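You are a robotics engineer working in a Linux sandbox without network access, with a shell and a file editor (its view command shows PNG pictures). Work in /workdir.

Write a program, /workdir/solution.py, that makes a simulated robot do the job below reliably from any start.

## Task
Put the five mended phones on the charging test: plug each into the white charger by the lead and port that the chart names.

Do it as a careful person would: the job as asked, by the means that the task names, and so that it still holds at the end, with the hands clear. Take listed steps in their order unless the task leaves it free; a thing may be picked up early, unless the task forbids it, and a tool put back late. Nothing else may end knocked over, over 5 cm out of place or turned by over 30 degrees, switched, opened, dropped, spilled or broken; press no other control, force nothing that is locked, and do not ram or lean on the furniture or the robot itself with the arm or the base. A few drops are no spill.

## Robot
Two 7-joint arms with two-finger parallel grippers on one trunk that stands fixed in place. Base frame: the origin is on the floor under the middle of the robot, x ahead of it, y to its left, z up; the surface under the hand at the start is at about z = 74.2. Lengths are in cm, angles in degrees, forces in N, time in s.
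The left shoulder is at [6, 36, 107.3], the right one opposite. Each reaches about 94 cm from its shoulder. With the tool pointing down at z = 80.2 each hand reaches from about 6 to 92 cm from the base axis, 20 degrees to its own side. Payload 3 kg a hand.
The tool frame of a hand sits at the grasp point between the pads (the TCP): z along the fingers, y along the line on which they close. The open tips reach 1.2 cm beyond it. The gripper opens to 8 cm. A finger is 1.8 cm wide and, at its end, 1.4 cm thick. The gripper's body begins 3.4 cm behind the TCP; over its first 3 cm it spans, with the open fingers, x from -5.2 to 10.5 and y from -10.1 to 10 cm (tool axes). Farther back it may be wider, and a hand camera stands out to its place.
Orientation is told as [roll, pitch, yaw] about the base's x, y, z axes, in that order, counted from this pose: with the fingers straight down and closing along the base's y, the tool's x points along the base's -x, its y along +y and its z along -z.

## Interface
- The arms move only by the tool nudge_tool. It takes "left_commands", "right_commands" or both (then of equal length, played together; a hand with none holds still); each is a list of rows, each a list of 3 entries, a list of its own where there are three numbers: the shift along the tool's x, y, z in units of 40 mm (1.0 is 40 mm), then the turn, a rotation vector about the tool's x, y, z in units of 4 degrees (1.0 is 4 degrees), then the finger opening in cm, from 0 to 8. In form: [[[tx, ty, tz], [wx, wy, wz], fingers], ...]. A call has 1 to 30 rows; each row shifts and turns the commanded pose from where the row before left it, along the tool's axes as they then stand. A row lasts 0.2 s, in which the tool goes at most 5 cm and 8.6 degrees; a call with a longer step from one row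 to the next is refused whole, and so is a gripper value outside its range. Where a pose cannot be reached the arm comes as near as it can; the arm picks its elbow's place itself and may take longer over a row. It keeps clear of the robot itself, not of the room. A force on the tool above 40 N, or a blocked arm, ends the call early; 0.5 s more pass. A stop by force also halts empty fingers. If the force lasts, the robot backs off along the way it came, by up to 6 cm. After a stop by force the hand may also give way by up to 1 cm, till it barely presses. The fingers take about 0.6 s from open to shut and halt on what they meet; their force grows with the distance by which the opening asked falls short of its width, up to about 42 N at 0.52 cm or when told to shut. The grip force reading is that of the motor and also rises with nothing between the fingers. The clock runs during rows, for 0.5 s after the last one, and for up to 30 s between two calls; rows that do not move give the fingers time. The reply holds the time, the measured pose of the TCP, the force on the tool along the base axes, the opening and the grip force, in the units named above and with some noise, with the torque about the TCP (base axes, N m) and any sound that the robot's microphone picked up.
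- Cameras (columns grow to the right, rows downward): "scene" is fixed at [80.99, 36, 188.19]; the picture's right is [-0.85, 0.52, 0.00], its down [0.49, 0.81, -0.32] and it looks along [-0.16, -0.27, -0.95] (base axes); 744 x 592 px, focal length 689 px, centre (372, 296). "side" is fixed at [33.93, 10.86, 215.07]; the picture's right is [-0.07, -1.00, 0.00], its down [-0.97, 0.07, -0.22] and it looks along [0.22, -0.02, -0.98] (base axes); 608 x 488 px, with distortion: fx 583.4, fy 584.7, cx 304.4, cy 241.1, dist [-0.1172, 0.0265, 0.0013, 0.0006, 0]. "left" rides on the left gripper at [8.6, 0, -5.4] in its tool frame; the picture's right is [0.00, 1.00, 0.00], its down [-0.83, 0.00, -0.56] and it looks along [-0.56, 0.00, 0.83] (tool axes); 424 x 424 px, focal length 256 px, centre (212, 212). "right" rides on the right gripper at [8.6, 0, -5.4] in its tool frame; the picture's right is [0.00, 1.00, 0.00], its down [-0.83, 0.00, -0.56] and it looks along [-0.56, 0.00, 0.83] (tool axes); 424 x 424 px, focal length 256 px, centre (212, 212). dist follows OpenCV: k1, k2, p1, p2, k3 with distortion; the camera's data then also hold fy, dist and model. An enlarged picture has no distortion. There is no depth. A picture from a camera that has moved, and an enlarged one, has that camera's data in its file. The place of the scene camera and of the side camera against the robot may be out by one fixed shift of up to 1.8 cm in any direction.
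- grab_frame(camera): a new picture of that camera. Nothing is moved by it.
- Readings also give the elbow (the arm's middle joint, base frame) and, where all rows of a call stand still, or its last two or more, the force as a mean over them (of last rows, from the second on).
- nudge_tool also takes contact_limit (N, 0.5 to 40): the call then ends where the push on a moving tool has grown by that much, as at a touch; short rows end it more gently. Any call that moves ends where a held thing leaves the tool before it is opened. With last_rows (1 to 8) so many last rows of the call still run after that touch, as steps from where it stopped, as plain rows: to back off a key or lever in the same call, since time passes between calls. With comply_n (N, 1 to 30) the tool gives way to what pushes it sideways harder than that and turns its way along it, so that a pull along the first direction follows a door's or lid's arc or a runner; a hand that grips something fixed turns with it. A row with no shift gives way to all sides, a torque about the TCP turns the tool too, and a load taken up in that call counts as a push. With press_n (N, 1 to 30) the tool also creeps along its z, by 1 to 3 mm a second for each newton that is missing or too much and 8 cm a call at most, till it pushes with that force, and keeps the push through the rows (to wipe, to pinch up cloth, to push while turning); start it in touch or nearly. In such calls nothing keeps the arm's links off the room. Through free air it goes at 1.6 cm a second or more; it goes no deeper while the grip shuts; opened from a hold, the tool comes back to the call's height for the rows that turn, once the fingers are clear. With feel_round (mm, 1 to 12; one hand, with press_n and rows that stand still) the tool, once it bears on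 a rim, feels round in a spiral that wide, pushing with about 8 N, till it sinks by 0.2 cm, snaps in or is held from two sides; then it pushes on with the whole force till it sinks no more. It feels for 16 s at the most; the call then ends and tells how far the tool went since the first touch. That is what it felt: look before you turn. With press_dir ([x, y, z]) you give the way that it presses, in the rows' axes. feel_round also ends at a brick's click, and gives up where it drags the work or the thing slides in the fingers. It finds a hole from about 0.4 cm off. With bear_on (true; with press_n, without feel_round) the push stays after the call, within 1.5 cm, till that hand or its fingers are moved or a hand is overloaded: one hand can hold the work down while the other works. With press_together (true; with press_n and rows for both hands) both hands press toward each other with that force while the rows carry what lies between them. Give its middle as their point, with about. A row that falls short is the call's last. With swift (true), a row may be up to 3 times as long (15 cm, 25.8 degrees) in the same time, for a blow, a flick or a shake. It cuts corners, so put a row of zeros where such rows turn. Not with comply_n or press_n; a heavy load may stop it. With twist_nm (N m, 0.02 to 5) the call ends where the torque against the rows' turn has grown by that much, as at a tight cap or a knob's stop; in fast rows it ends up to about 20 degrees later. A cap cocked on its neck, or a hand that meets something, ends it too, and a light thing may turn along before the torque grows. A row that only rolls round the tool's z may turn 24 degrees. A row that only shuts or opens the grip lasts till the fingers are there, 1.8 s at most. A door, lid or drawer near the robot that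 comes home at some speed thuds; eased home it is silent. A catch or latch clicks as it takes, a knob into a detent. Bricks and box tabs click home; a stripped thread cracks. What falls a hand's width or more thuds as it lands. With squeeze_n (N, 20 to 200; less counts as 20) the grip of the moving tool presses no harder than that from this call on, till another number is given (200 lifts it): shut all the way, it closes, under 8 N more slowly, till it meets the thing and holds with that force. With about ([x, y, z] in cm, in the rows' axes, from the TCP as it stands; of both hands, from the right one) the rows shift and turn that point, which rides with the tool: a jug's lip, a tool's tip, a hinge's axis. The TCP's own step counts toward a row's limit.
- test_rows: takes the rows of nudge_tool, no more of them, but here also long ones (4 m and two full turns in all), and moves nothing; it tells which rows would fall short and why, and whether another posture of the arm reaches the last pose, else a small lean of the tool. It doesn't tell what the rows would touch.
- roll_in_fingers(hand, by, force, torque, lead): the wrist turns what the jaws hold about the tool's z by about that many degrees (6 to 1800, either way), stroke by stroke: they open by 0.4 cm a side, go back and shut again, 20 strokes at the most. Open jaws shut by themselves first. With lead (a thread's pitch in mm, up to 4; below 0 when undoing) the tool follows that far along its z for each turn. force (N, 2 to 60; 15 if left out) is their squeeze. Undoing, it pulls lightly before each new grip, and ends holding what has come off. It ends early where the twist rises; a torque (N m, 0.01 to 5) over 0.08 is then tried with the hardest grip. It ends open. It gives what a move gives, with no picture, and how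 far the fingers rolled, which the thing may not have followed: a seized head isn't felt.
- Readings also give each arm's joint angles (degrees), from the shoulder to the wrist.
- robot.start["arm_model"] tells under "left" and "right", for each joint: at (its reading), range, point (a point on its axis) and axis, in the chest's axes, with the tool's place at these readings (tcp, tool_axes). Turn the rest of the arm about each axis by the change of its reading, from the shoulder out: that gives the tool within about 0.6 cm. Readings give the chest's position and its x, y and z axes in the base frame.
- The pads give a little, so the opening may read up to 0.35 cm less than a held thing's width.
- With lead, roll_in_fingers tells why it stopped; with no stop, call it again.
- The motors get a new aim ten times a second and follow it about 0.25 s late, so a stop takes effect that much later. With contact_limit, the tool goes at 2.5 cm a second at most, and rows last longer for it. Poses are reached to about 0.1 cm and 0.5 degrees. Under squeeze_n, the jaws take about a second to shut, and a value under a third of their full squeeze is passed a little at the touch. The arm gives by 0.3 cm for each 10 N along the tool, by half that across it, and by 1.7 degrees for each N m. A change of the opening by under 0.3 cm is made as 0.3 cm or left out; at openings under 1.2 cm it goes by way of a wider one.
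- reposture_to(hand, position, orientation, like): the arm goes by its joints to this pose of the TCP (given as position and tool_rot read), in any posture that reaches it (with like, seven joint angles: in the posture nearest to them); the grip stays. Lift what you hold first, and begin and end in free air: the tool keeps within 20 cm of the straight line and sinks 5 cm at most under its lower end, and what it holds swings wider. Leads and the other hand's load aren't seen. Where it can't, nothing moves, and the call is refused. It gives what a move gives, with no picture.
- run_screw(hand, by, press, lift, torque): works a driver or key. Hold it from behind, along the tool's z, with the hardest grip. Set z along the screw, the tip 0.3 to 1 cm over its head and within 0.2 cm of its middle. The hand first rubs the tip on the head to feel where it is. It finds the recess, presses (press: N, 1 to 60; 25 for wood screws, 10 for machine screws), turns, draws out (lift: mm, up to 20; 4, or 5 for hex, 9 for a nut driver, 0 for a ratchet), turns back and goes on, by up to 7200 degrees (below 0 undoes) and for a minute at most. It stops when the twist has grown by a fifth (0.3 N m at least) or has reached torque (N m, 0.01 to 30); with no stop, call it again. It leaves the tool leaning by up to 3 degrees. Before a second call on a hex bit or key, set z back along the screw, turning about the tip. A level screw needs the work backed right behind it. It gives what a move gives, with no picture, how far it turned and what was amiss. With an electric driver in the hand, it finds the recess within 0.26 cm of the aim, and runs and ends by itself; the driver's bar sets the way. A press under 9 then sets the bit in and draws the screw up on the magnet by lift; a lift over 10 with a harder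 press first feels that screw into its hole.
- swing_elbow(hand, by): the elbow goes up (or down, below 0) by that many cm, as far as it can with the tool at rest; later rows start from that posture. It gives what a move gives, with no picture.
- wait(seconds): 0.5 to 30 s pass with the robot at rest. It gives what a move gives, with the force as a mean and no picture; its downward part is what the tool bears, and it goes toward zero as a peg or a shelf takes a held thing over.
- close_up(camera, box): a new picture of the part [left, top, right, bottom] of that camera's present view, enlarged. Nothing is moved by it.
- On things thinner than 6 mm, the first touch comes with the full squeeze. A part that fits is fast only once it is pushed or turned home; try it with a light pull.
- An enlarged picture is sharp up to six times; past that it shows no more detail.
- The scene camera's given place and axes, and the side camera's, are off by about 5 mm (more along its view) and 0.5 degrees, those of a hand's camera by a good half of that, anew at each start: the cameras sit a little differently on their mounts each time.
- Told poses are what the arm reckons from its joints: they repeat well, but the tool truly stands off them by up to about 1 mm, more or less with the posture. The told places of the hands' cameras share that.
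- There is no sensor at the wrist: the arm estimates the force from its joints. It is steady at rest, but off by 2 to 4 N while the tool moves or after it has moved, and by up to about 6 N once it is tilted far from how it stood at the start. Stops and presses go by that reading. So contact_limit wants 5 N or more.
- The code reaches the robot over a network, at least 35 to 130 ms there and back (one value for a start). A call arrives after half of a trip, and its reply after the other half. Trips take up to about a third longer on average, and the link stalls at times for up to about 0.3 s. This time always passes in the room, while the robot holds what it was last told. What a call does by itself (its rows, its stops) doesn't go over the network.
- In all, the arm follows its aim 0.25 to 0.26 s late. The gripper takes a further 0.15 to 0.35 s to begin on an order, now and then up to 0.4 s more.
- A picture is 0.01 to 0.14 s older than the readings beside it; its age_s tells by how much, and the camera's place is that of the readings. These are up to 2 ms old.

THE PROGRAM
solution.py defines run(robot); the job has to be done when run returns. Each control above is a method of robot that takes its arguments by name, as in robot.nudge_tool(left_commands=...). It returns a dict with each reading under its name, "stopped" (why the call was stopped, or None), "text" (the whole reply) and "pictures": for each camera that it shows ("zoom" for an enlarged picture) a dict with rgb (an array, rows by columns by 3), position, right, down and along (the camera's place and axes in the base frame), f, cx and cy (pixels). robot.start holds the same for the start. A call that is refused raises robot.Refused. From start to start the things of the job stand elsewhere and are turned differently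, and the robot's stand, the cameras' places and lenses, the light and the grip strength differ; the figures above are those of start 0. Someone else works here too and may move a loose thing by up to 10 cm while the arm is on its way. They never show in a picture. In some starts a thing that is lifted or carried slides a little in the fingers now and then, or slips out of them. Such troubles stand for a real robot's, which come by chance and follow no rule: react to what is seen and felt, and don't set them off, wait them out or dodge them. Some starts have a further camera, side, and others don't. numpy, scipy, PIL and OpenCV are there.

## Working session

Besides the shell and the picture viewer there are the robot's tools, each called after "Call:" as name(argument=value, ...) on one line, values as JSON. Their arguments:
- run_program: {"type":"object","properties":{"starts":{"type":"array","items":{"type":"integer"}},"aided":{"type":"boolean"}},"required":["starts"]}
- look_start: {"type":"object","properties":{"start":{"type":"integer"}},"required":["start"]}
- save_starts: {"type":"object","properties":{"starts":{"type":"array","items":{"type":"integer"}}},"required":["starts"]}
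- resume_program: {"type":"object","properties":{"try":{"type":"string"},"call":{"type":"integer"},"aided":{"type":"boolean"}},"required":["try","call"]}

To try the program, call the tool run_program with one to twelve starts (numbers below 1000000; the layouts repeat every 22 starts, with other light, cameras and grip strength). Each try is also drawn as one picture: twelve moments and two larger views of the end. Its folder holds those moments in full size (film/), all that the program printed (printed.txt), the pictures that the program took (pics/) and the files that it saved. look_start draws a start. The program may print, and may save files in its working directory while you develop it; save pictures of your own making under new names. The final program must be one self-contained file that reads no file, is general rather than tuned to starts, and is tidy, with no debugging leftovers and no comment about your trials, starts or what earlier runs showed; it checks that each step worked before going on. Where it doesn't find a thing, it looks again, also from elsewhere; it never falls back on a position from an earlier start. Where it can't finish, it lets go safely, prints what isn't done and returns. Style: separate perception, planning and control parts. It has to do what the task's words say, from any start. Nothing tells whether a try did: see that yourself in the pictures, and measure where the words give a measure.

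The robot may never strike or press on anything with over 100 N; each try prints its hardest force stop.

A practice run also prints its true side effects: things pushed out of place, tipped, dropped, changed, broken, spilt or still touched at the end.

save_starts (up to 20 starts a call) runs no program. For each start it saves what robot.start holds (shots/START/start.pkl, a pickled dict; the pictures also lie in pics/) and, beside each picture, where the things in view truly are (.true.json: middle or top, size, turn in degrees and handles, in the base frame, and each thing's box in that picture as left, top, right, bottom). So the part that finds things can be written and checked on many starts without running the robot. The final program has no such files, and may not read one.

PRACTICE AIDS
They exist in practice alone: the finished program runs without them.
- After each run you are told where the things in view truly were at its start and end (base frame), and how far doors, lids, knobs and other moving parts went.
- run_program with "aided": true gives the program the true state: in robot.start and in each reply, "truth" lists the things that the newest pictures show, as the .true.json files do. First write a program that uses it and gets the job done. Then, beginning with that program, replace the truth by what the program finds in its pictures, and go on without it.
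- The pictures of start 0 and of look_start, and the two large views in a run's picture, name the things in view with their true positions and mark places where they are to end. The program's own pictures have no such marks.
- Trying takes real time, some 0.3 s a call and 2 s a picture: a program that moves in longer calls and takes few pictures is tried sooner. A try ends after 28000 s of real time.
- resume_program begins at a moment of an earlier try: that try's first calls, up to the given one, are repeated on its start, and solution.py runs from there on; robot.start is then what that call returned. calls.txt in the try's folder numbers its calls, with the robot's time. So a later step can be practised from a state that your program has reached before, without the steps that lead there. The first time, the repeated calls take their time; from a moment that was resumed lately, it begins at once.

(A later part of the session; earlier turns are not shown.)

View /workdir/v/t.png

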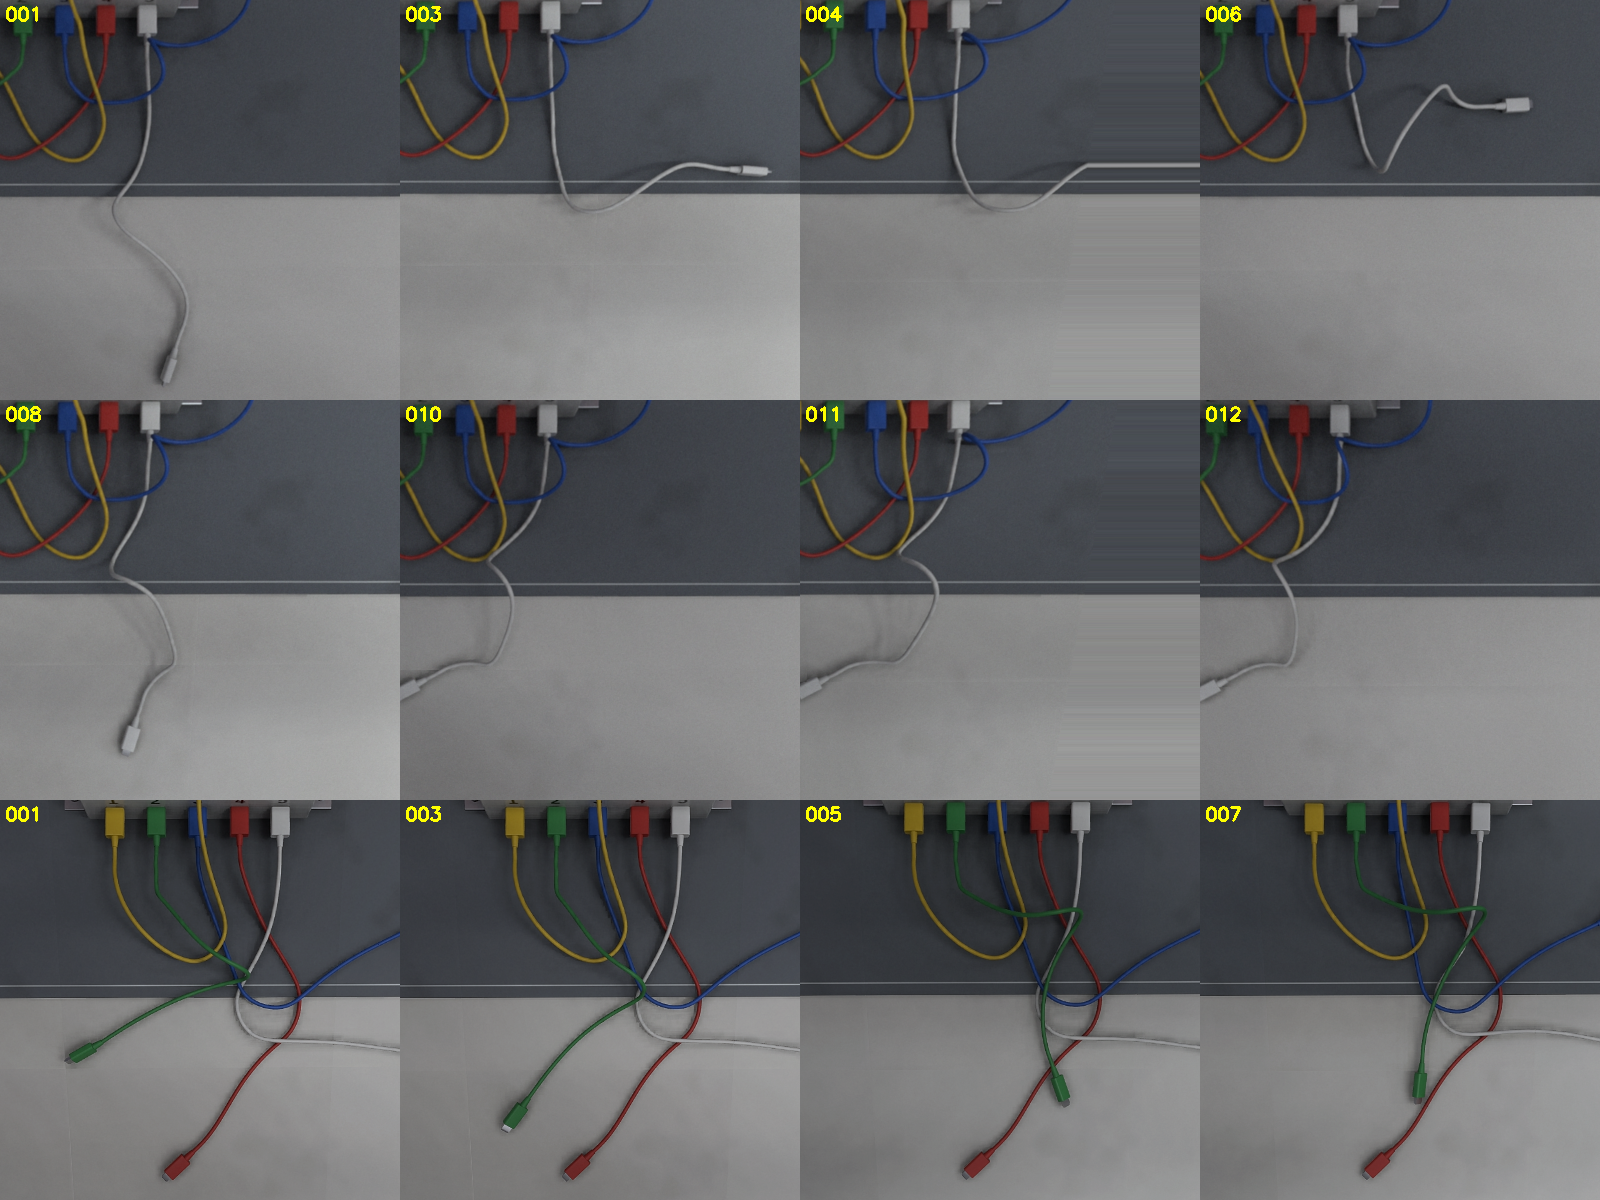

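```bash
cd /workdir; ls; wc -l src/*; df -h . | tail -1; nproc
```

```text
dev
pics
runs
shots
solution.py
src
src_020
src_024
src_025
start0
v
  135 src/a_head.py
  134 src/b_view.py
  205 src/c_station.py
  299 src/d_leads.py
   97 src/e_close.py
  457 src/f_plan.py
  554 src/g_control.py
 1881 total
/dev/vda        252G  4.0G   78G   5% /
2
```

```bash
cd /workdir; cat src/a_head.py src/f_plan.py
```

```text
"""Plug the five mended phones into the test charger as the chart says.

The program reads the chart, puts the large plug of every lead into its port of the
charger and then the other plug into its phone, and checks all ten at the end.  A plug
that the hand cannot get at is first laid somewhere better.

Lengths are in cm, angles in degrees, and places are in the base frame.
"""
import re
from dataclasses import dataclass, field, replace
from functools import cached_property
from itertools import combinations, product

import cv2
import numpy as np
from scipy import optimize
from scipy.spatial import cKDTree
from scipy.spatial.transform import Rotation

HANDS = ("left", "right")
LEADS = 5

# Sizes of the equipment.
MAT_Z = 74.2
MAT_THICKNESS = 0.2
CORD_THICKNESS = 0.35
CORD_LENGTH = 30.0
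CORD_STEP = 0.5
STRAIN_RELIEF = 1.0
PHONE_TOP = MAT_Z + 6.3
CHARGER_TOP = MAT_Z + 4.1
PHONE_THICKNESS = 0.9

# Outlines, measured from the phones' front ends: far side, near side, half the length.
RACK = (-16.0, 0.2, 19.6)
CHARGER = (1.4, 5.7, 9.3)
CHARGER_FEET = (2.0, 5.0, 11.7)
MAT_EDGE = 22.0
LEFT_WALL = 55.0


@dataclass(frozen=True)
class PlugKind:
    """The moulded body of a plug, the metal that stands out of it, the push it takes (N), and its ports."""
    name: str
    length: float
    width: float
    height: float
    metal: float
    push: float
    port_z: float
    ports: tuple

    @property
    def shapes(self):
        """How such a plug may lie: flat, and on its edge too if it is narrow."""
        on_edge = replace(self, width=self.height, height=self.width)
        return (self, on_edge) if self.width < 2 * self.height else (self,)


LARGE = PlugKind("large", 2.4, 1.6, 0.8, 0.9, 24.0, MAT_Z + 2.2, ((1.32, 0.56),))
SMALL = PlugKind("small", 2.1, 1.2, 0.7, 0.65, 21.0, MAT_Z + 5.85, ((0.82, 0.29), (0.95, 0.355)))
KINDS = (LARGE, SMALL)


def other_end(kind):
    return SMALL if kind is LARGE else LARGE


class Trouble(Exception):
    """A step did not work out."""


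def heading_vector(heading):
    """The level unit vector, or vectors, with that heading."""
    angle = np.radians(heading)
    return np.stack([np.cos(angle), np.sin(angle)], axis=-1)


def heading_of(vector):
    return float(np.degrees(np.arctan2(vector[1], vector[0])))


def wrap(angle):
    return (angle + 180.0) % 360.0 - 180.0


def ramp(value, low, high):
    """Rises from 0 at low to 1 at high."""
    return np.clip((value - low) / (high - low), 0, 1)


def lift(xy, z):
    """Points of the plane, put at a height."""
    xy = np.asarray(xy, float)[..., :2]
    return np.concatenate([xy, np.broadcast_to(z, xy.shape[:-1])[..., None]], axis=-1)


def placed(local, xy, heading):
    """Level (ahead, left) offsets, set down at places with headings: places by offsets by 2."""
    ahead, left = (heading_vector(heading + turn)[..., None, :] for turn in (0, 90))
    return np.asarray(xy)[..., None, :2] + local[:, :1] * ahead + local[:, 1:2] * left


def tool_axes(pitch, yaw, roll=0.0):
    """The tool's x, y and z, as columns; the roll is about the level line that the yaw points along."""
    turn = Rotation.from_euler("yxz", [pitch, roll, yaw], degrees=True)
    return turn.as_matrix() @ np.diag([-1.0, 1.0, -1.0])


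def grid(*ranges):
    """All combinations of the given values, one to a row."""
    return np.stack(np.meshgrid(*ranges, indexing="ij"), axis=-1).reshape(-1, len(ranges))


def span(half, step):
    count = int(round(half / step))
    return np.arange(-count, count + 1) * step


def distances(points, others):
    """How far each point is from the nearest of the others; endless if there are none."""
    return cKDTree(others).query(points)[0]


def climb(score, start, stages):
    """Search ever finer grids round the best point; a stage lists (half, step) per axis."""
    best, value = np.asarray(start, float), -np.inf
    for stage in stages:
        trials = best + grid(*(span(half, step) for half, step in stage))
        values = score(trials)
        best, value = trials[np.argmax(values)], float(np.max(values))
    return best, value


# ========================================================================== planning

GRASP_PITCH = -15.0
CORD_OPENING = 1.4
FINGER_THICKNESS = 1.45
STAGE = 5.0
HANGING_Z = MAT_Z + CORD_LENGTH + 4.5


@dataclass(frozen=True)
class Pose:
    """A pose of the TCP; a negative pitch tilts the fingers the way that the yaw points."""
    position: np.ndarray
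    pitch: float
    yaw: float
    roll: float = 0.0

    @property
    def axes(self):
        return tool_axes(self.pitch, self.yaw, self.roll)

    @property
    def along(self):
        pitch = np.radians(self.pitch)
        return lift(-np.sin(pitch) * heading_vector(self.yaw), -np.cos(pitch))

    def moved(self, ahead=0.0, left=0.0, up=0.0):
        """Shifted level along and across its own yaw, and upward."""
        shift = ahead * heading_vector(self.yaw) + left * heading_vector(self.yaw + 90)
        return replace(self, position=self.position + lift(shift, up))

    def toward(self, heading, distance):
        return replace(self, position=self.position + lift(distance * heading_vector(heading), 0))

    def at(self, z):
        return replace(self, position=lift(self.position, z))


REST = {"left": Pose(np.array([32.0, 37.0, 138.0]), 0.0, 0.0),
        "right": Pose(np.array([32.0, -45.0, 138.0]), 0.0, 0.0)}
READY = {"left": Pose(np.array([35.0, 30.0, 102.0]), 0.0, 0.0),
         "right": Pose(np.array([35.0, -36.0, 102.0]), 0.0, 0.0)}


def touch_height(pitch):
    """How far above a surface the TCP is when the finger tips touch it."""
    return 1.2 * np.cos(np.radians(pitch)) + 0.9 * abs(np.sin(np.radians(pitch)))


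def hold_of(kind):
    """Where the middle of a plug's body lies from the TCP, ahead and up, when held to plug in."""
    return 1.62 - kind.length / 2, kind.height / 2 - touch_height(GRASP_PITCH) - 0.06


def plug_grasp(kind, middle, heading):
    """The pose that holds a level plug, whose body has that middle, for plugging in."""
    ahead, up = hold_of(kind)
    return Pose(np.asarray(middle), GRASP_PITCH, heading).moved(-ahead, up=-up)


def seated_grasp(kind, port, heading):
    return plug_grasp(kind, port, heading).moved(-kind.length / 2)


@dataclass(frozen=True)
class Grip:
    """How the hand stands to what it takes: its pitch, its turn, and how far back the TCP is."""
    pitch: float
    turn: float
    back: float

    def pose(self, xy, heading):
        return Pose(lift(xy, MAT_Z + touch_height(self.pitch)), self.pitch, heading + self.turn).moved(-self.back)


CARRYING_GRIPS = [Grip(pitch, turn, -1.2 * np.sin(np.radians(pitch)))
                  for turn in (0.0, 180.0) for pitch in (GRASP_PITCH, 0.0)]


def plugging_grip(kind):
    return Grip(GRASP_PITCH, 0.0, hold_of(kind)[0])


class Reach:
    """What each arm can get to, with its wrist's turn between the stops and its elbow off the wall."""

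    UPPER_ARM, FOREARM, WRIST_OFFSET, HAND, ELBOW_RADIUS = 32.65, 39.25, 8.8, 20.7, 11.0

    def __init__(self, start):
        models = start["arm_model"]
        self.shoulders = {hand: np.add(start["chest position"], models[hand]["point"][0]) for hand in HANDS}
        self.senses = {hand: np.sign(np.array(models[hand]["axis"])[[0, -1], 2]) for hand in HANDS}
        self.stops = {hand: self.senses[hand][1] * np.array(models[hand]["range"][-1]) for hand in HANDS}
        self.wall = self.shoulders["left"][1] + 18

    def wrist(self, hand, pose):
        return pose.position - self.HAND * pose.along - self.shoulders[hand]

    def elbow_room(self, hand, pose):
        """How far the elbow, which leans back when the hand is high and near, keeps from the left wall."""
        ahead, left, up = np.moveaxis(self.wrist(hand, pose), -1, 0)
        level = np.hypot(ahead, left)
        stretch = np.hypot(level - self.WRIST_OFFSET, up)
        cosine = (stretch ** 2 + self.UPPER_ARM ** 2 - self.FOREARM ** 2) / (2 * self.UPPER_ARM * stretch)
        lean = self.UPPER_ARM * np.cos(np.arcsin(up / stretch) + np.arccos(np.clip(cosine, -1, 1)))
        return self.wall - self.ELBOW_RADIUS - self.shoulders[hand][1] - lean * np.clip(2 * left / level, -1, 1)

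    def twist(self, hand, pose):
        """How far the wrist is turned from the middle of its range, and the yaw of that middle."""
        wrist = self.wrist(hand, pose)
        middle = np.degrees(np.arctan2(wrist[..., 1], wrist[..., 0])) + self.stops[hand].mean()
        return wrap(pose.yaw - middle), middle

    def yaw(self, hand, pose):
        """The pose's yaw, counted so that the wrist passes no stop between any two of them."""
        return sum(self.twist(hand, pose))

    def margin(self, hand, pose):
        """Room to spare in cm, with 4 degrees at the wrist counted as one; below 0 out of reach."""
        wrist, along = self.wrist(hand, pose), pose.along
        depth = np.sum(wrist * along, axis=-1)
        across = np.linalg.norm(wrist - depth[..., None] * along, axis=-1)
        turn = np.ptp(self.stops[hand]) / 2 - np.abs(self.twist(hand, pose)[0])
        resting = REST[HANDS[1 - HANDS.index(hand)]].position
        apart = np.linalg.norm(self.shoulders[hand] + wrist - resting, axis=-1)
        slack = self.UPPER_ARM + self.FOREARM - np.hypot(depth, across - self.WRIST_OFFSET)
        return np.minimum.reduce([slack, turn / 4, apart - 30, self.elbow_room(hand, pose) - 1.5])

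    def upright(self, hand, pose):
        """Joint angles near to those that reach a pose with the elbow on top."""
        bearing = heading_of(self.wrist(hand, pose))
        first, last = self.senses[hand] * (bearing, self.yaw(hand, pose) - bearing)
        return [float(first), 10.0, 0.0, 100.0, 0.0, 70.0, float(last)]

    def best_hand(self, pose, liked=None):
        return max(HANDS, key=lambda hand: min(self.margin(hand, pose), 6) + (hand == liked))


def box_points(xs, ys, zs):
    return grid(*(np.linspace(a, b, int(abs(b - a) / 1.5) + 2) for a, b in (xs, ys, zs)))


HAND_POINTS = np.vstack([
    box_points((-0.9, 0.9), (-2.7, 2.7), (1.2, 0)),
    box_points((-1.3, 1.3), (-3.9, 3.9), (-1.5, -3.4)),
    box_points((-1.9, 1.9), (-10.2, 10.2), (-3.4, -4.5)),
    box_points((-3.2, 3.2), (-10.2, 10.2), (-5.5, -7)),
    box_points((-5.2, -2.5), (-1.7, 1.7), (-3.8, -6.5)),
    box_points((6.8, 11.8), (-2.2, 2.2), (-3.8, -6.5)),
    grid(np.array([-9, 9]), np.array([-9, 9]), np.array([-21])),
])


def obstacles(station, leads):
    """The boxes that the hand must not meet, with the rack's feet, the chart, the wall and the next bench."""
    boxes = fixed_boxes(station, leads)
    boxes += [(*RACK[:2], -RACK[2] - 2, RACK[2] + 2, MAT_Z + 0.8), (-99, RACK[0] + 3, -99, 99, 150),
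              (-99, 99, LEFT_WALL - 3, 99, 150), (-99, 23, -99, -38, MAT_Z + 3.5)]
    for out, aside in station.local([phone.front for phone in station.phones]):
        boxes.append((0, out, aside - 3.2, aside + 3.2, PHONE_TOP))
    return boxes


def loop_boxes(station, leads):
    """The boxes in which the cords of these leads hang once both of their ends are plugged in."""
    boxes = []
    for lead in leads:
        right, left = sorted(station.local(lead.port(kind, station))[1] for kind in KINDS)
        spread = max(1, 4 - (left - right) / 2)
        boxes += [(0, near, right - spread, left + spread, MAT_Z + height)
                  for near, height in ((9, 6.3), (13, 4.8), (21, 2.8))]
    return boxes


def hand_fits(station, boxes, pose):
    points = pose.position + HAND_POINTS @ pose.axes.T
    out, aside = station.local(points).T[:, :, None]
    far, near, right, left, top = np.reshape(boxes, (-1, 5)).T
    beside = np.maximum.reduce([far - out, out - near, right - aside, aside - left]) > 0.6
    return np.all(beside | (points[:, 2:] > top + 0.35))


def grounded(station, pose, opening):
    """A pose made for the mat, lowered to the table if the open fingers are beyond the mat's edge."""
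    half = opening / 2 + FINGER_THICKNESS
    tips = placed(grid(span(1.2, 1.2), span(half, half)), pose.position, np.float64(pose.yaw))
    return pose.moved(up=-MAT_THICKNESS * (station.local(tips)[:, 0].min() > MAT_EDGE))


def finger_room(scene, lead, xy, heading, width, opening):
    """How far the cords and plugs round a grasp keep from the patch that the fingers sweep."""
    axes = np.column_stack([heading_vector(heading), heading_vector(heading + 90)])
    own, others = (np.abs((points - xy) @ axes) for points in (scene.clutter[lead], scene.others(lead)))
    points = np.vstack([own[own[:, 1] > width / 2 + 0.65], others])
    return np.max(points - (1.0, opening / 2 + FINGER_THICKNESS), axis=1).min(initial=9)


def crowding(room):
    return 28 * ramp(room, 0.1, -0.4) + 2 * ramp(room, 1.0, 0.1)


@dataclass
class Step:
    """Take a lead at xy and plug it in, or lay it down at goal.

    by_cord is how far behind the plug it is taken; way has the poses that lay the rest of it.
    """
    cost: float
    lead: Lead
    kind: PlugKind
    hand: str
    grip: Grip
    xy: np.ndarray
    heading: float
    by_cord: float = 0.0
    goal: Pose = None
    way: tuple = ()

    @property
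    def grasp(self):
        return self.grip.pose(self.xy, self.heading)

    def dearer(self, extra, **changes):
        return replace(self, cost=self.cost + extra, **changes)

    def route(self, start, station):
        """The poses from the table to above the goal, or toward the port.

        A lead that is to be laid out is lifted till it hangs free. A plug that hangs from its
        cord is taken beyond the goal, so that it lands first and is drawn straight.
        """
        height = 6.5 + min(self.by_cord, 3) if self.goal else 9.0
        from_under_rack = np.clip(8 - station.local(start.position)[0], 0, 4)
        poses = [start.toward(station.heading, -from_under_rack).moved(up=height)]
        if self.way:
            top, middle = self.way
            poses += [poses[0].at(top.position[2] + 4), top.moved(up=4), top, middle]
        if self.goal:
            beyond = self.goal.toward(self.goal.yaw - self.grip.turn, min(self.by_cord, 8))
            poses.append(beyond.moved(up=2 + 1.5 * self.by_cord if self.way else height))
        elif self.kind is SMALL:
            aside = np.mean([station.local(place)[1] for place in (self.lead.port(SMALL, station), self.xy)])
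            poses.append(Pose(lift(station.place(15, 0.7 * aside), MAT_Z + 16), GRASP_PITCH, station.heading))
        return poses


def cheapest(steps):
    return min(filter(None, steps), key=lambda step: step.cost, default=None)


class Planner:
    """Chooses the next step, and steers round what has gone wrong before.

    Leads that lie on top, or before the charger, come first. A finished lead hangs in a loop
    that a hand could catch in, so all small plugs are laid clear of the loops before the first.
    """

    EASY = 8.0
    HOPELESS = 99.0

    def __init__(self, reach):
        self.reach = reach
        self.tried, self.failed = [], []

    def choose(self, scene, station, leads, kind, busy_hand):
        """The best step for the loose plugs of one kind, or None."""
        self.scene, self.station, self.leads, self.busy_hand = scene, station, leads, busy_hand
        self.boxes = obstacles(station, leads)
        self.loops = loop_boxes(station, [lead for lead in leads if SMALL in lead.plugged])
        loose = [lead for lead in leads if kind not in lead.plugged]
        self.curls = {lead: np.sign(scene.bend(lead, kind) + 40 * lead.curl(station)) or 1 for lead in loose}
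        direct = {lead: self.plug_ins(lead, kind) for lead in loose}
        astray = [lead for lead in loose if not any(self.is_in_place(step) for step in direct[lead])]
        steps = []
        for lead in loose:
            rank, burden = self.rank(lead, kind), scene.burden(lead, kind)
            if lead in astray or cheapest(direct[lead]).cost > self.EASY:
                steps += [step.dearer(rank + 5 * burden) for step in self.shifts(lead, kind)]
            too_soon = any(other is not lead for other in astray)
            extra = rank + 5 * burden if kind is LARGE else 18 * burden + 35 * too_soon
            steps += [step.dearer(extra) for step in direct[lead]]
        return cheapest(map(self.with_lane, steps))

    def note(self, step, badly_placed):
        self.tried.append((step.lead, step.kind, step.goal is None))
        if badly_placed:
            self.failed.append(step.xy)

    def is_in_place(self, step):
        return step.kind is LARGE or self.beyond_loops(step.xy) > 0

    def beyond_loops(self, xy):
        out, aside = np.moveaxis(self.station.local(xy), -1, 0)
        return np.hypot(out - 5, 0.85 * aside) - 17.5

    def rank(self, lead, kind):
        """What it costs to leave the leads before the charger lying, and to take this one."""
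        away = distances(self.station.place(15.0, 0.0), self.scene.cords[lead, kind][:, :2])
        return 18 * ramp(away, 3, 16) if kind is LARGE else 0

    def priced(self, step):
        tries = self.tried.count((step.lead, step.kind, step.goal is None))
        failures = sum(np.linalg.norm(xy - step.xy) < (3.0 if step.by_cord else 1.5) for xy in self.failed)
        in_loop = not hand_fits(self.station, self.loops, step.grasp)
        swap = step.hand != self.busy_hand
        return step.dearer(3 * tries + 12 * failures + in_loop * (10 if step.goal else 3) + 0.4 * swap)

    def seated(self, lead, kind):
        return seated_grasp(kind, lead.port(kind, self.station), self.station.heading)

    def kinks(self, lead, hand, start, end, turn=0.0):
        """Whether the wrist must turn a small plug the wrong way round, which leaves a kink in its cord."""
        most = self.station.heading + turn - 90 * self.curls[lead]
        natural = wrap(end.yaw - most) - wrap(start.yaw - most)
        return np.abs(self.reach.yaw(hand, end) - self.reach.yaw(hand, start) - natural) > 180

    def plugging_hands(self, lead, kind):
        margins = {hand: self.reach.margin(hand, self.seated(lead, kind)) for hand in HANDS}
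        return [hand for hand in HANDS if margins[hand] >= min(2.5, max(margins.values()))]

    def allowed(self, hand, pose):
        return (min(self.reach.margin(hand, pose), self.reach.margin(hand, pose.moved(up=8))) > 1
                and hand_fits(self.station, self.boxes, pose))

    def plug_grasps(self, lead, kind, hands, grips):
        plug = self.scene.plugs.get((lead, kind))
        if plug is None:
            return []
        room = finger_room(self.scene, lead, plug.xy, plug.heading, kind.width, kind.width + 0.8)
        cost = crowding(room) + 10 * ramp(plug.score, 0.7, 0.5)
        steps = [Step(cost, lead, kind, hand, grip, plug.xy, plug.heading) for hand, grip in product(hands, grips)]
        return [step for step in steps if self.allowed(step.hand, step.grasp)]

    def cord_grasps(self, lead, kind):
        cord, steps = self.scene.cords[lead, kind], []
        for index in range(2, len(cord) - 2, 2):
            piece, xy, length = cord[index - 2:index + 3], cord[index, :2], cord[index, 4]
            if 1.9 < length < 22 and piece[:, 3].min() > 0.25:
                heading = heading_of(heading_vector(piece[:, 2]).sum(axis=0))
                room = finger_room(self.scene, lead, xy, heading, CORD_THICKNESS, CORD_OPENING)
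                at_mat_edge = -1.5 < self.station.local(xy)[0] - MAT_EDGE < 2.3
                cost = 2 + 0.7 * length + crowding(room) + 10 * at_mat_edge
                steps += [Step(cost, lead, kind, hand, grip, xy, heading, length)
                          for hand, grip in product(HANDS, CARRYING_GRIPS)]
        return [step for step in steps if self.allowed(step.hand, step.grasp)]

    def plug_ins(self, lead, kind):
        steps = self.plug_grasps(lead, kind, self.plugging_hands(lead, kind), [plugging_grip(kind)])
        seated = self.seated(lead, kind)
        return [self.priced(step).dearer(4 * (kind is SMALL and self.kinks(lead, step.hand, step.grasp, seated)))
                for step in steps]

    def shifts(self, lead, kind):
        spots, cost = self.spots(lead, kind)
        steps = self.plug_grasps(lead, kind, HANDS, CARRYING_GRIPS) + self.cord_grasps(lead, kind)
        return [self.priced(step) for step in (self.with_goal(step, spots, cost) for step in steps) if step]

    def spot_cost(self, lead, kind, xy, heading):
        """How poor each place and heading would be for taking that plug up again."""
        body = placed(grid(span(2, 1), np.zeros(1)), xy, heading)
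        twin = self.scene.plugs.get((lead, SMALL)) if kind is LARGE else None
        around = [self.scene.others(lead), *(twin.ahead(distance) for distance in span(3, 1) if twin)]
        room = distances(body, np.vstack(around)).min(axis=1)
        grasp, seated = plugging_grip(kind).pose(xy, heading), self.seated(lead, kind)
        awkward = np.min([6 * ramp(self.reach.margin(hand, grasp), 8, 2)
                          + 4 * (kind is SMALL) * self.kinks(lead, hand, grasp, seated)
                          for hand in self.plugging_hands(lead, kind)], axis=0)
        out, aside = self.station.local(xy).T
        cost = 14 * ramp(room, 3.4, 0.8) + 4 * ramp(room, 7, 3.4) + awkward
        if kind is SMALL:
            phone = self.station.local(lead.port(SMALL, self.station))[1]
            cost += 12 * ramp(self.beyond_loops(xy), 5, 1) + 0.15 * np.abs(aside - 1.4 * phone)
        return cost + self.HOPELESS * ((out > 38) | (out < 11) | (np.abs(aside) > 31))

    def covering(self, lead, *corners):
        """How much it would hinder if this lead's cord lay along each line through the corners."""
        line = np.concatenate([np.linspace(a, b, 12, axis=1) for a, b in zip(corners, corners[1:])], axis=1)
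        plugs = [plug.xy for (owner, _), plug in self.scene.plugs.items() if owner is not lead]
        waiting = [self.scene.clutter[other] for other in self.leads if other is not lead and not other.plugged]
        passing, crossing = (distances(line, np.vstack([np.empty((0, 2)), *points])).min(axis=1)
                             for points in (plugs, waiting))
        return 9 * ramp(passing, 5, 2) + 3 * ramp(crossing, 2.5, 1)

    def lanes(self, lead, tail, inward, legs):
        """The ways that a cord could lie with its own bend, from where it leaves its large plug.

        Gives the heading toward that plug and the place of the bend, the heading toward the bend
        and the place of the small plug, and how much each way hinders.
        """
        swing, bend, leg = grid(span(70, 7), np.arange(20.0, 131, 10), legs).T
        first = inward + swing
        second = first + self.curls[lead] * bend
        apex = tail - leg[:, None] * heading_vector(first)
        spot = apex - (leg[:, None] + 2) * heading_vector(second)
        cost = self.covering(lead, np.broadcast_to(tail, apex.shape), apex, spot)
        cost += np.abs(swing) / 25 + np.abs(bend - 85) / 25 + (max(legs) - leg) / 2
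        return first, apex, second, spot, cost + self.HOPELESS * (self.station.local(spot)[:, 0] > 42)

    def spots(self, lead, kind):
        """Rows of (x, y, heading) where a plug could be laid, and how poor each is."""
        station, scene = self.station, self.scene
        if kind is LARGE:
            out, aside, turn = grid(np.arange(14.0, 38, 1.5), span(30, 1.5), span(80, 40)).T
            xy, heading = station.place(out, aside), station.heading + turn
            cost = 0.3 * np.abs(out - 15) + 0.05 * np.abs(aside) + np.abs(turn) / 30
        else:
            legs = CORD_LENGTH / 2 - np.array([1, 3, 6])
            _, _, heading, xy, cost = self.lanes(lead, lead.anchor(LARGE, station)[:2], station.heading, legs)
            heading = heading + 180
        cost += self.spot_cost(lead, kind, xy, heading)
        if (lead, kind) in scene.plugs:
            cost += 6 * ramp(np.linalg.norm(xy - scene.plugs[lead, kind].xy, axis=1), 4, 2)
        return np.column_stack([xy, heading]), cost

    def with_goal(self, step, spots, cost):
        """The step that lays what is grasped down so that the plug comes to the best spot."""
        kind, heading = step.kind, spots[:, 2]
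        behind = step.by_cord + STRAIN_RELIEF + kind.length / 2 if step.by_cord else 0
        xy = spots[:, :2] - behind * heading_vector(heading)
        goals = step.grip.pose(xy, heading)
        turn = np.abs(self.reach.yaw(step.hand, goals) - self.reach.yaw(step.hand, step.grasp))
        cost = cost + 0.006 * turn + 6 * (turn > 200) + step.grip.turn / 360
        cost += self.HOPELESS * ((self.reach.margin(step.hand, goals) < 3) | (self.station.local(xy)[:, 0] > 40))
        if kind is SMALL:
            cost += 25 * self.kinks(step.lead, step.hand, step.grasp, goals, step.grip.turn)
        if other_end(kind) in step.lead.plugged:
            bend = xy - (3 if step.by_cord else 5) * heading_vector(heading)
            stretch = np.linalg.norm(bend - step.lead.anchor(other_end(kind), self.station)[:2], axis=1)
            cost += self.HOPELESS * (stretch + step.by_cord > CORD_LENGTH - 5.5)
        for index in np.argsort(cost)[:8]:
            goal = step.grip.pose(xy[index], heading[index])
            if cost[index] < self.HOPELESS and hand_fits(self.station, self.boxes + self.loops, goal):
                return step.dearer(self.EASY + cost[index], goal=goal)
        return None

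    def with_lane(self, step):
        """The step with a way down that lays the hanging lead out, its small plug in the open."""
        lead, turn = step.lead, step.grip.turn
        if lead.plugged:
            return step
        dragged = step.dearer(15)
        if step.by_cord > 4.5 or self.reach.margin(step.hand, step.grasp.at(HANGING_Z + 5.5)) < 1.5:
            return dragged
        end = step.goal or self.seated(lead, LARGE).moved(-STAGE)
        tail = end.toward(end.yaw - turn, -2.6 + STAGE * (step.goal is None)).position[:2]
        inward, apex, landing, spot, cost = self.lanes(lead, tail, end.yaw - turn, [CORD_LENGTH / 2])
        cost += self.spot_cost(lead, SMALL, spot, landing + 180) * (0.3 if step.goal else 1)
        top = Pose(lift(spot + 3.5 * heading_vector(landing), HANGING_Z + 1.5), end.pitch, landing + turn)
        middle = Pose(lift(apex, (HANGING_Z + end.position[2]) / 2), end.pitch, (landing + inward) / 2 + turn)
        for pose in (top.moved(up=4), top, middle):
            unwound = np.abs(self.reach.yaw(step.hand, pose) - self.reach.yaw(step.hand, end)) > 180
            cost += self.HOPELESS * (unwound | (self.reach.margin(step.hand, pose) < 1.5))
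        best = np.argmin(cost)
        if cost[best] >= self.HOPELESS:
            return dragged
        way = tuple(Pose(pose.position[best], pose.pitch, pose.yaw[best]) for pose in (top, middle))
        return step.dearer(0.5 * min(cost[best], 28), way=way)
```

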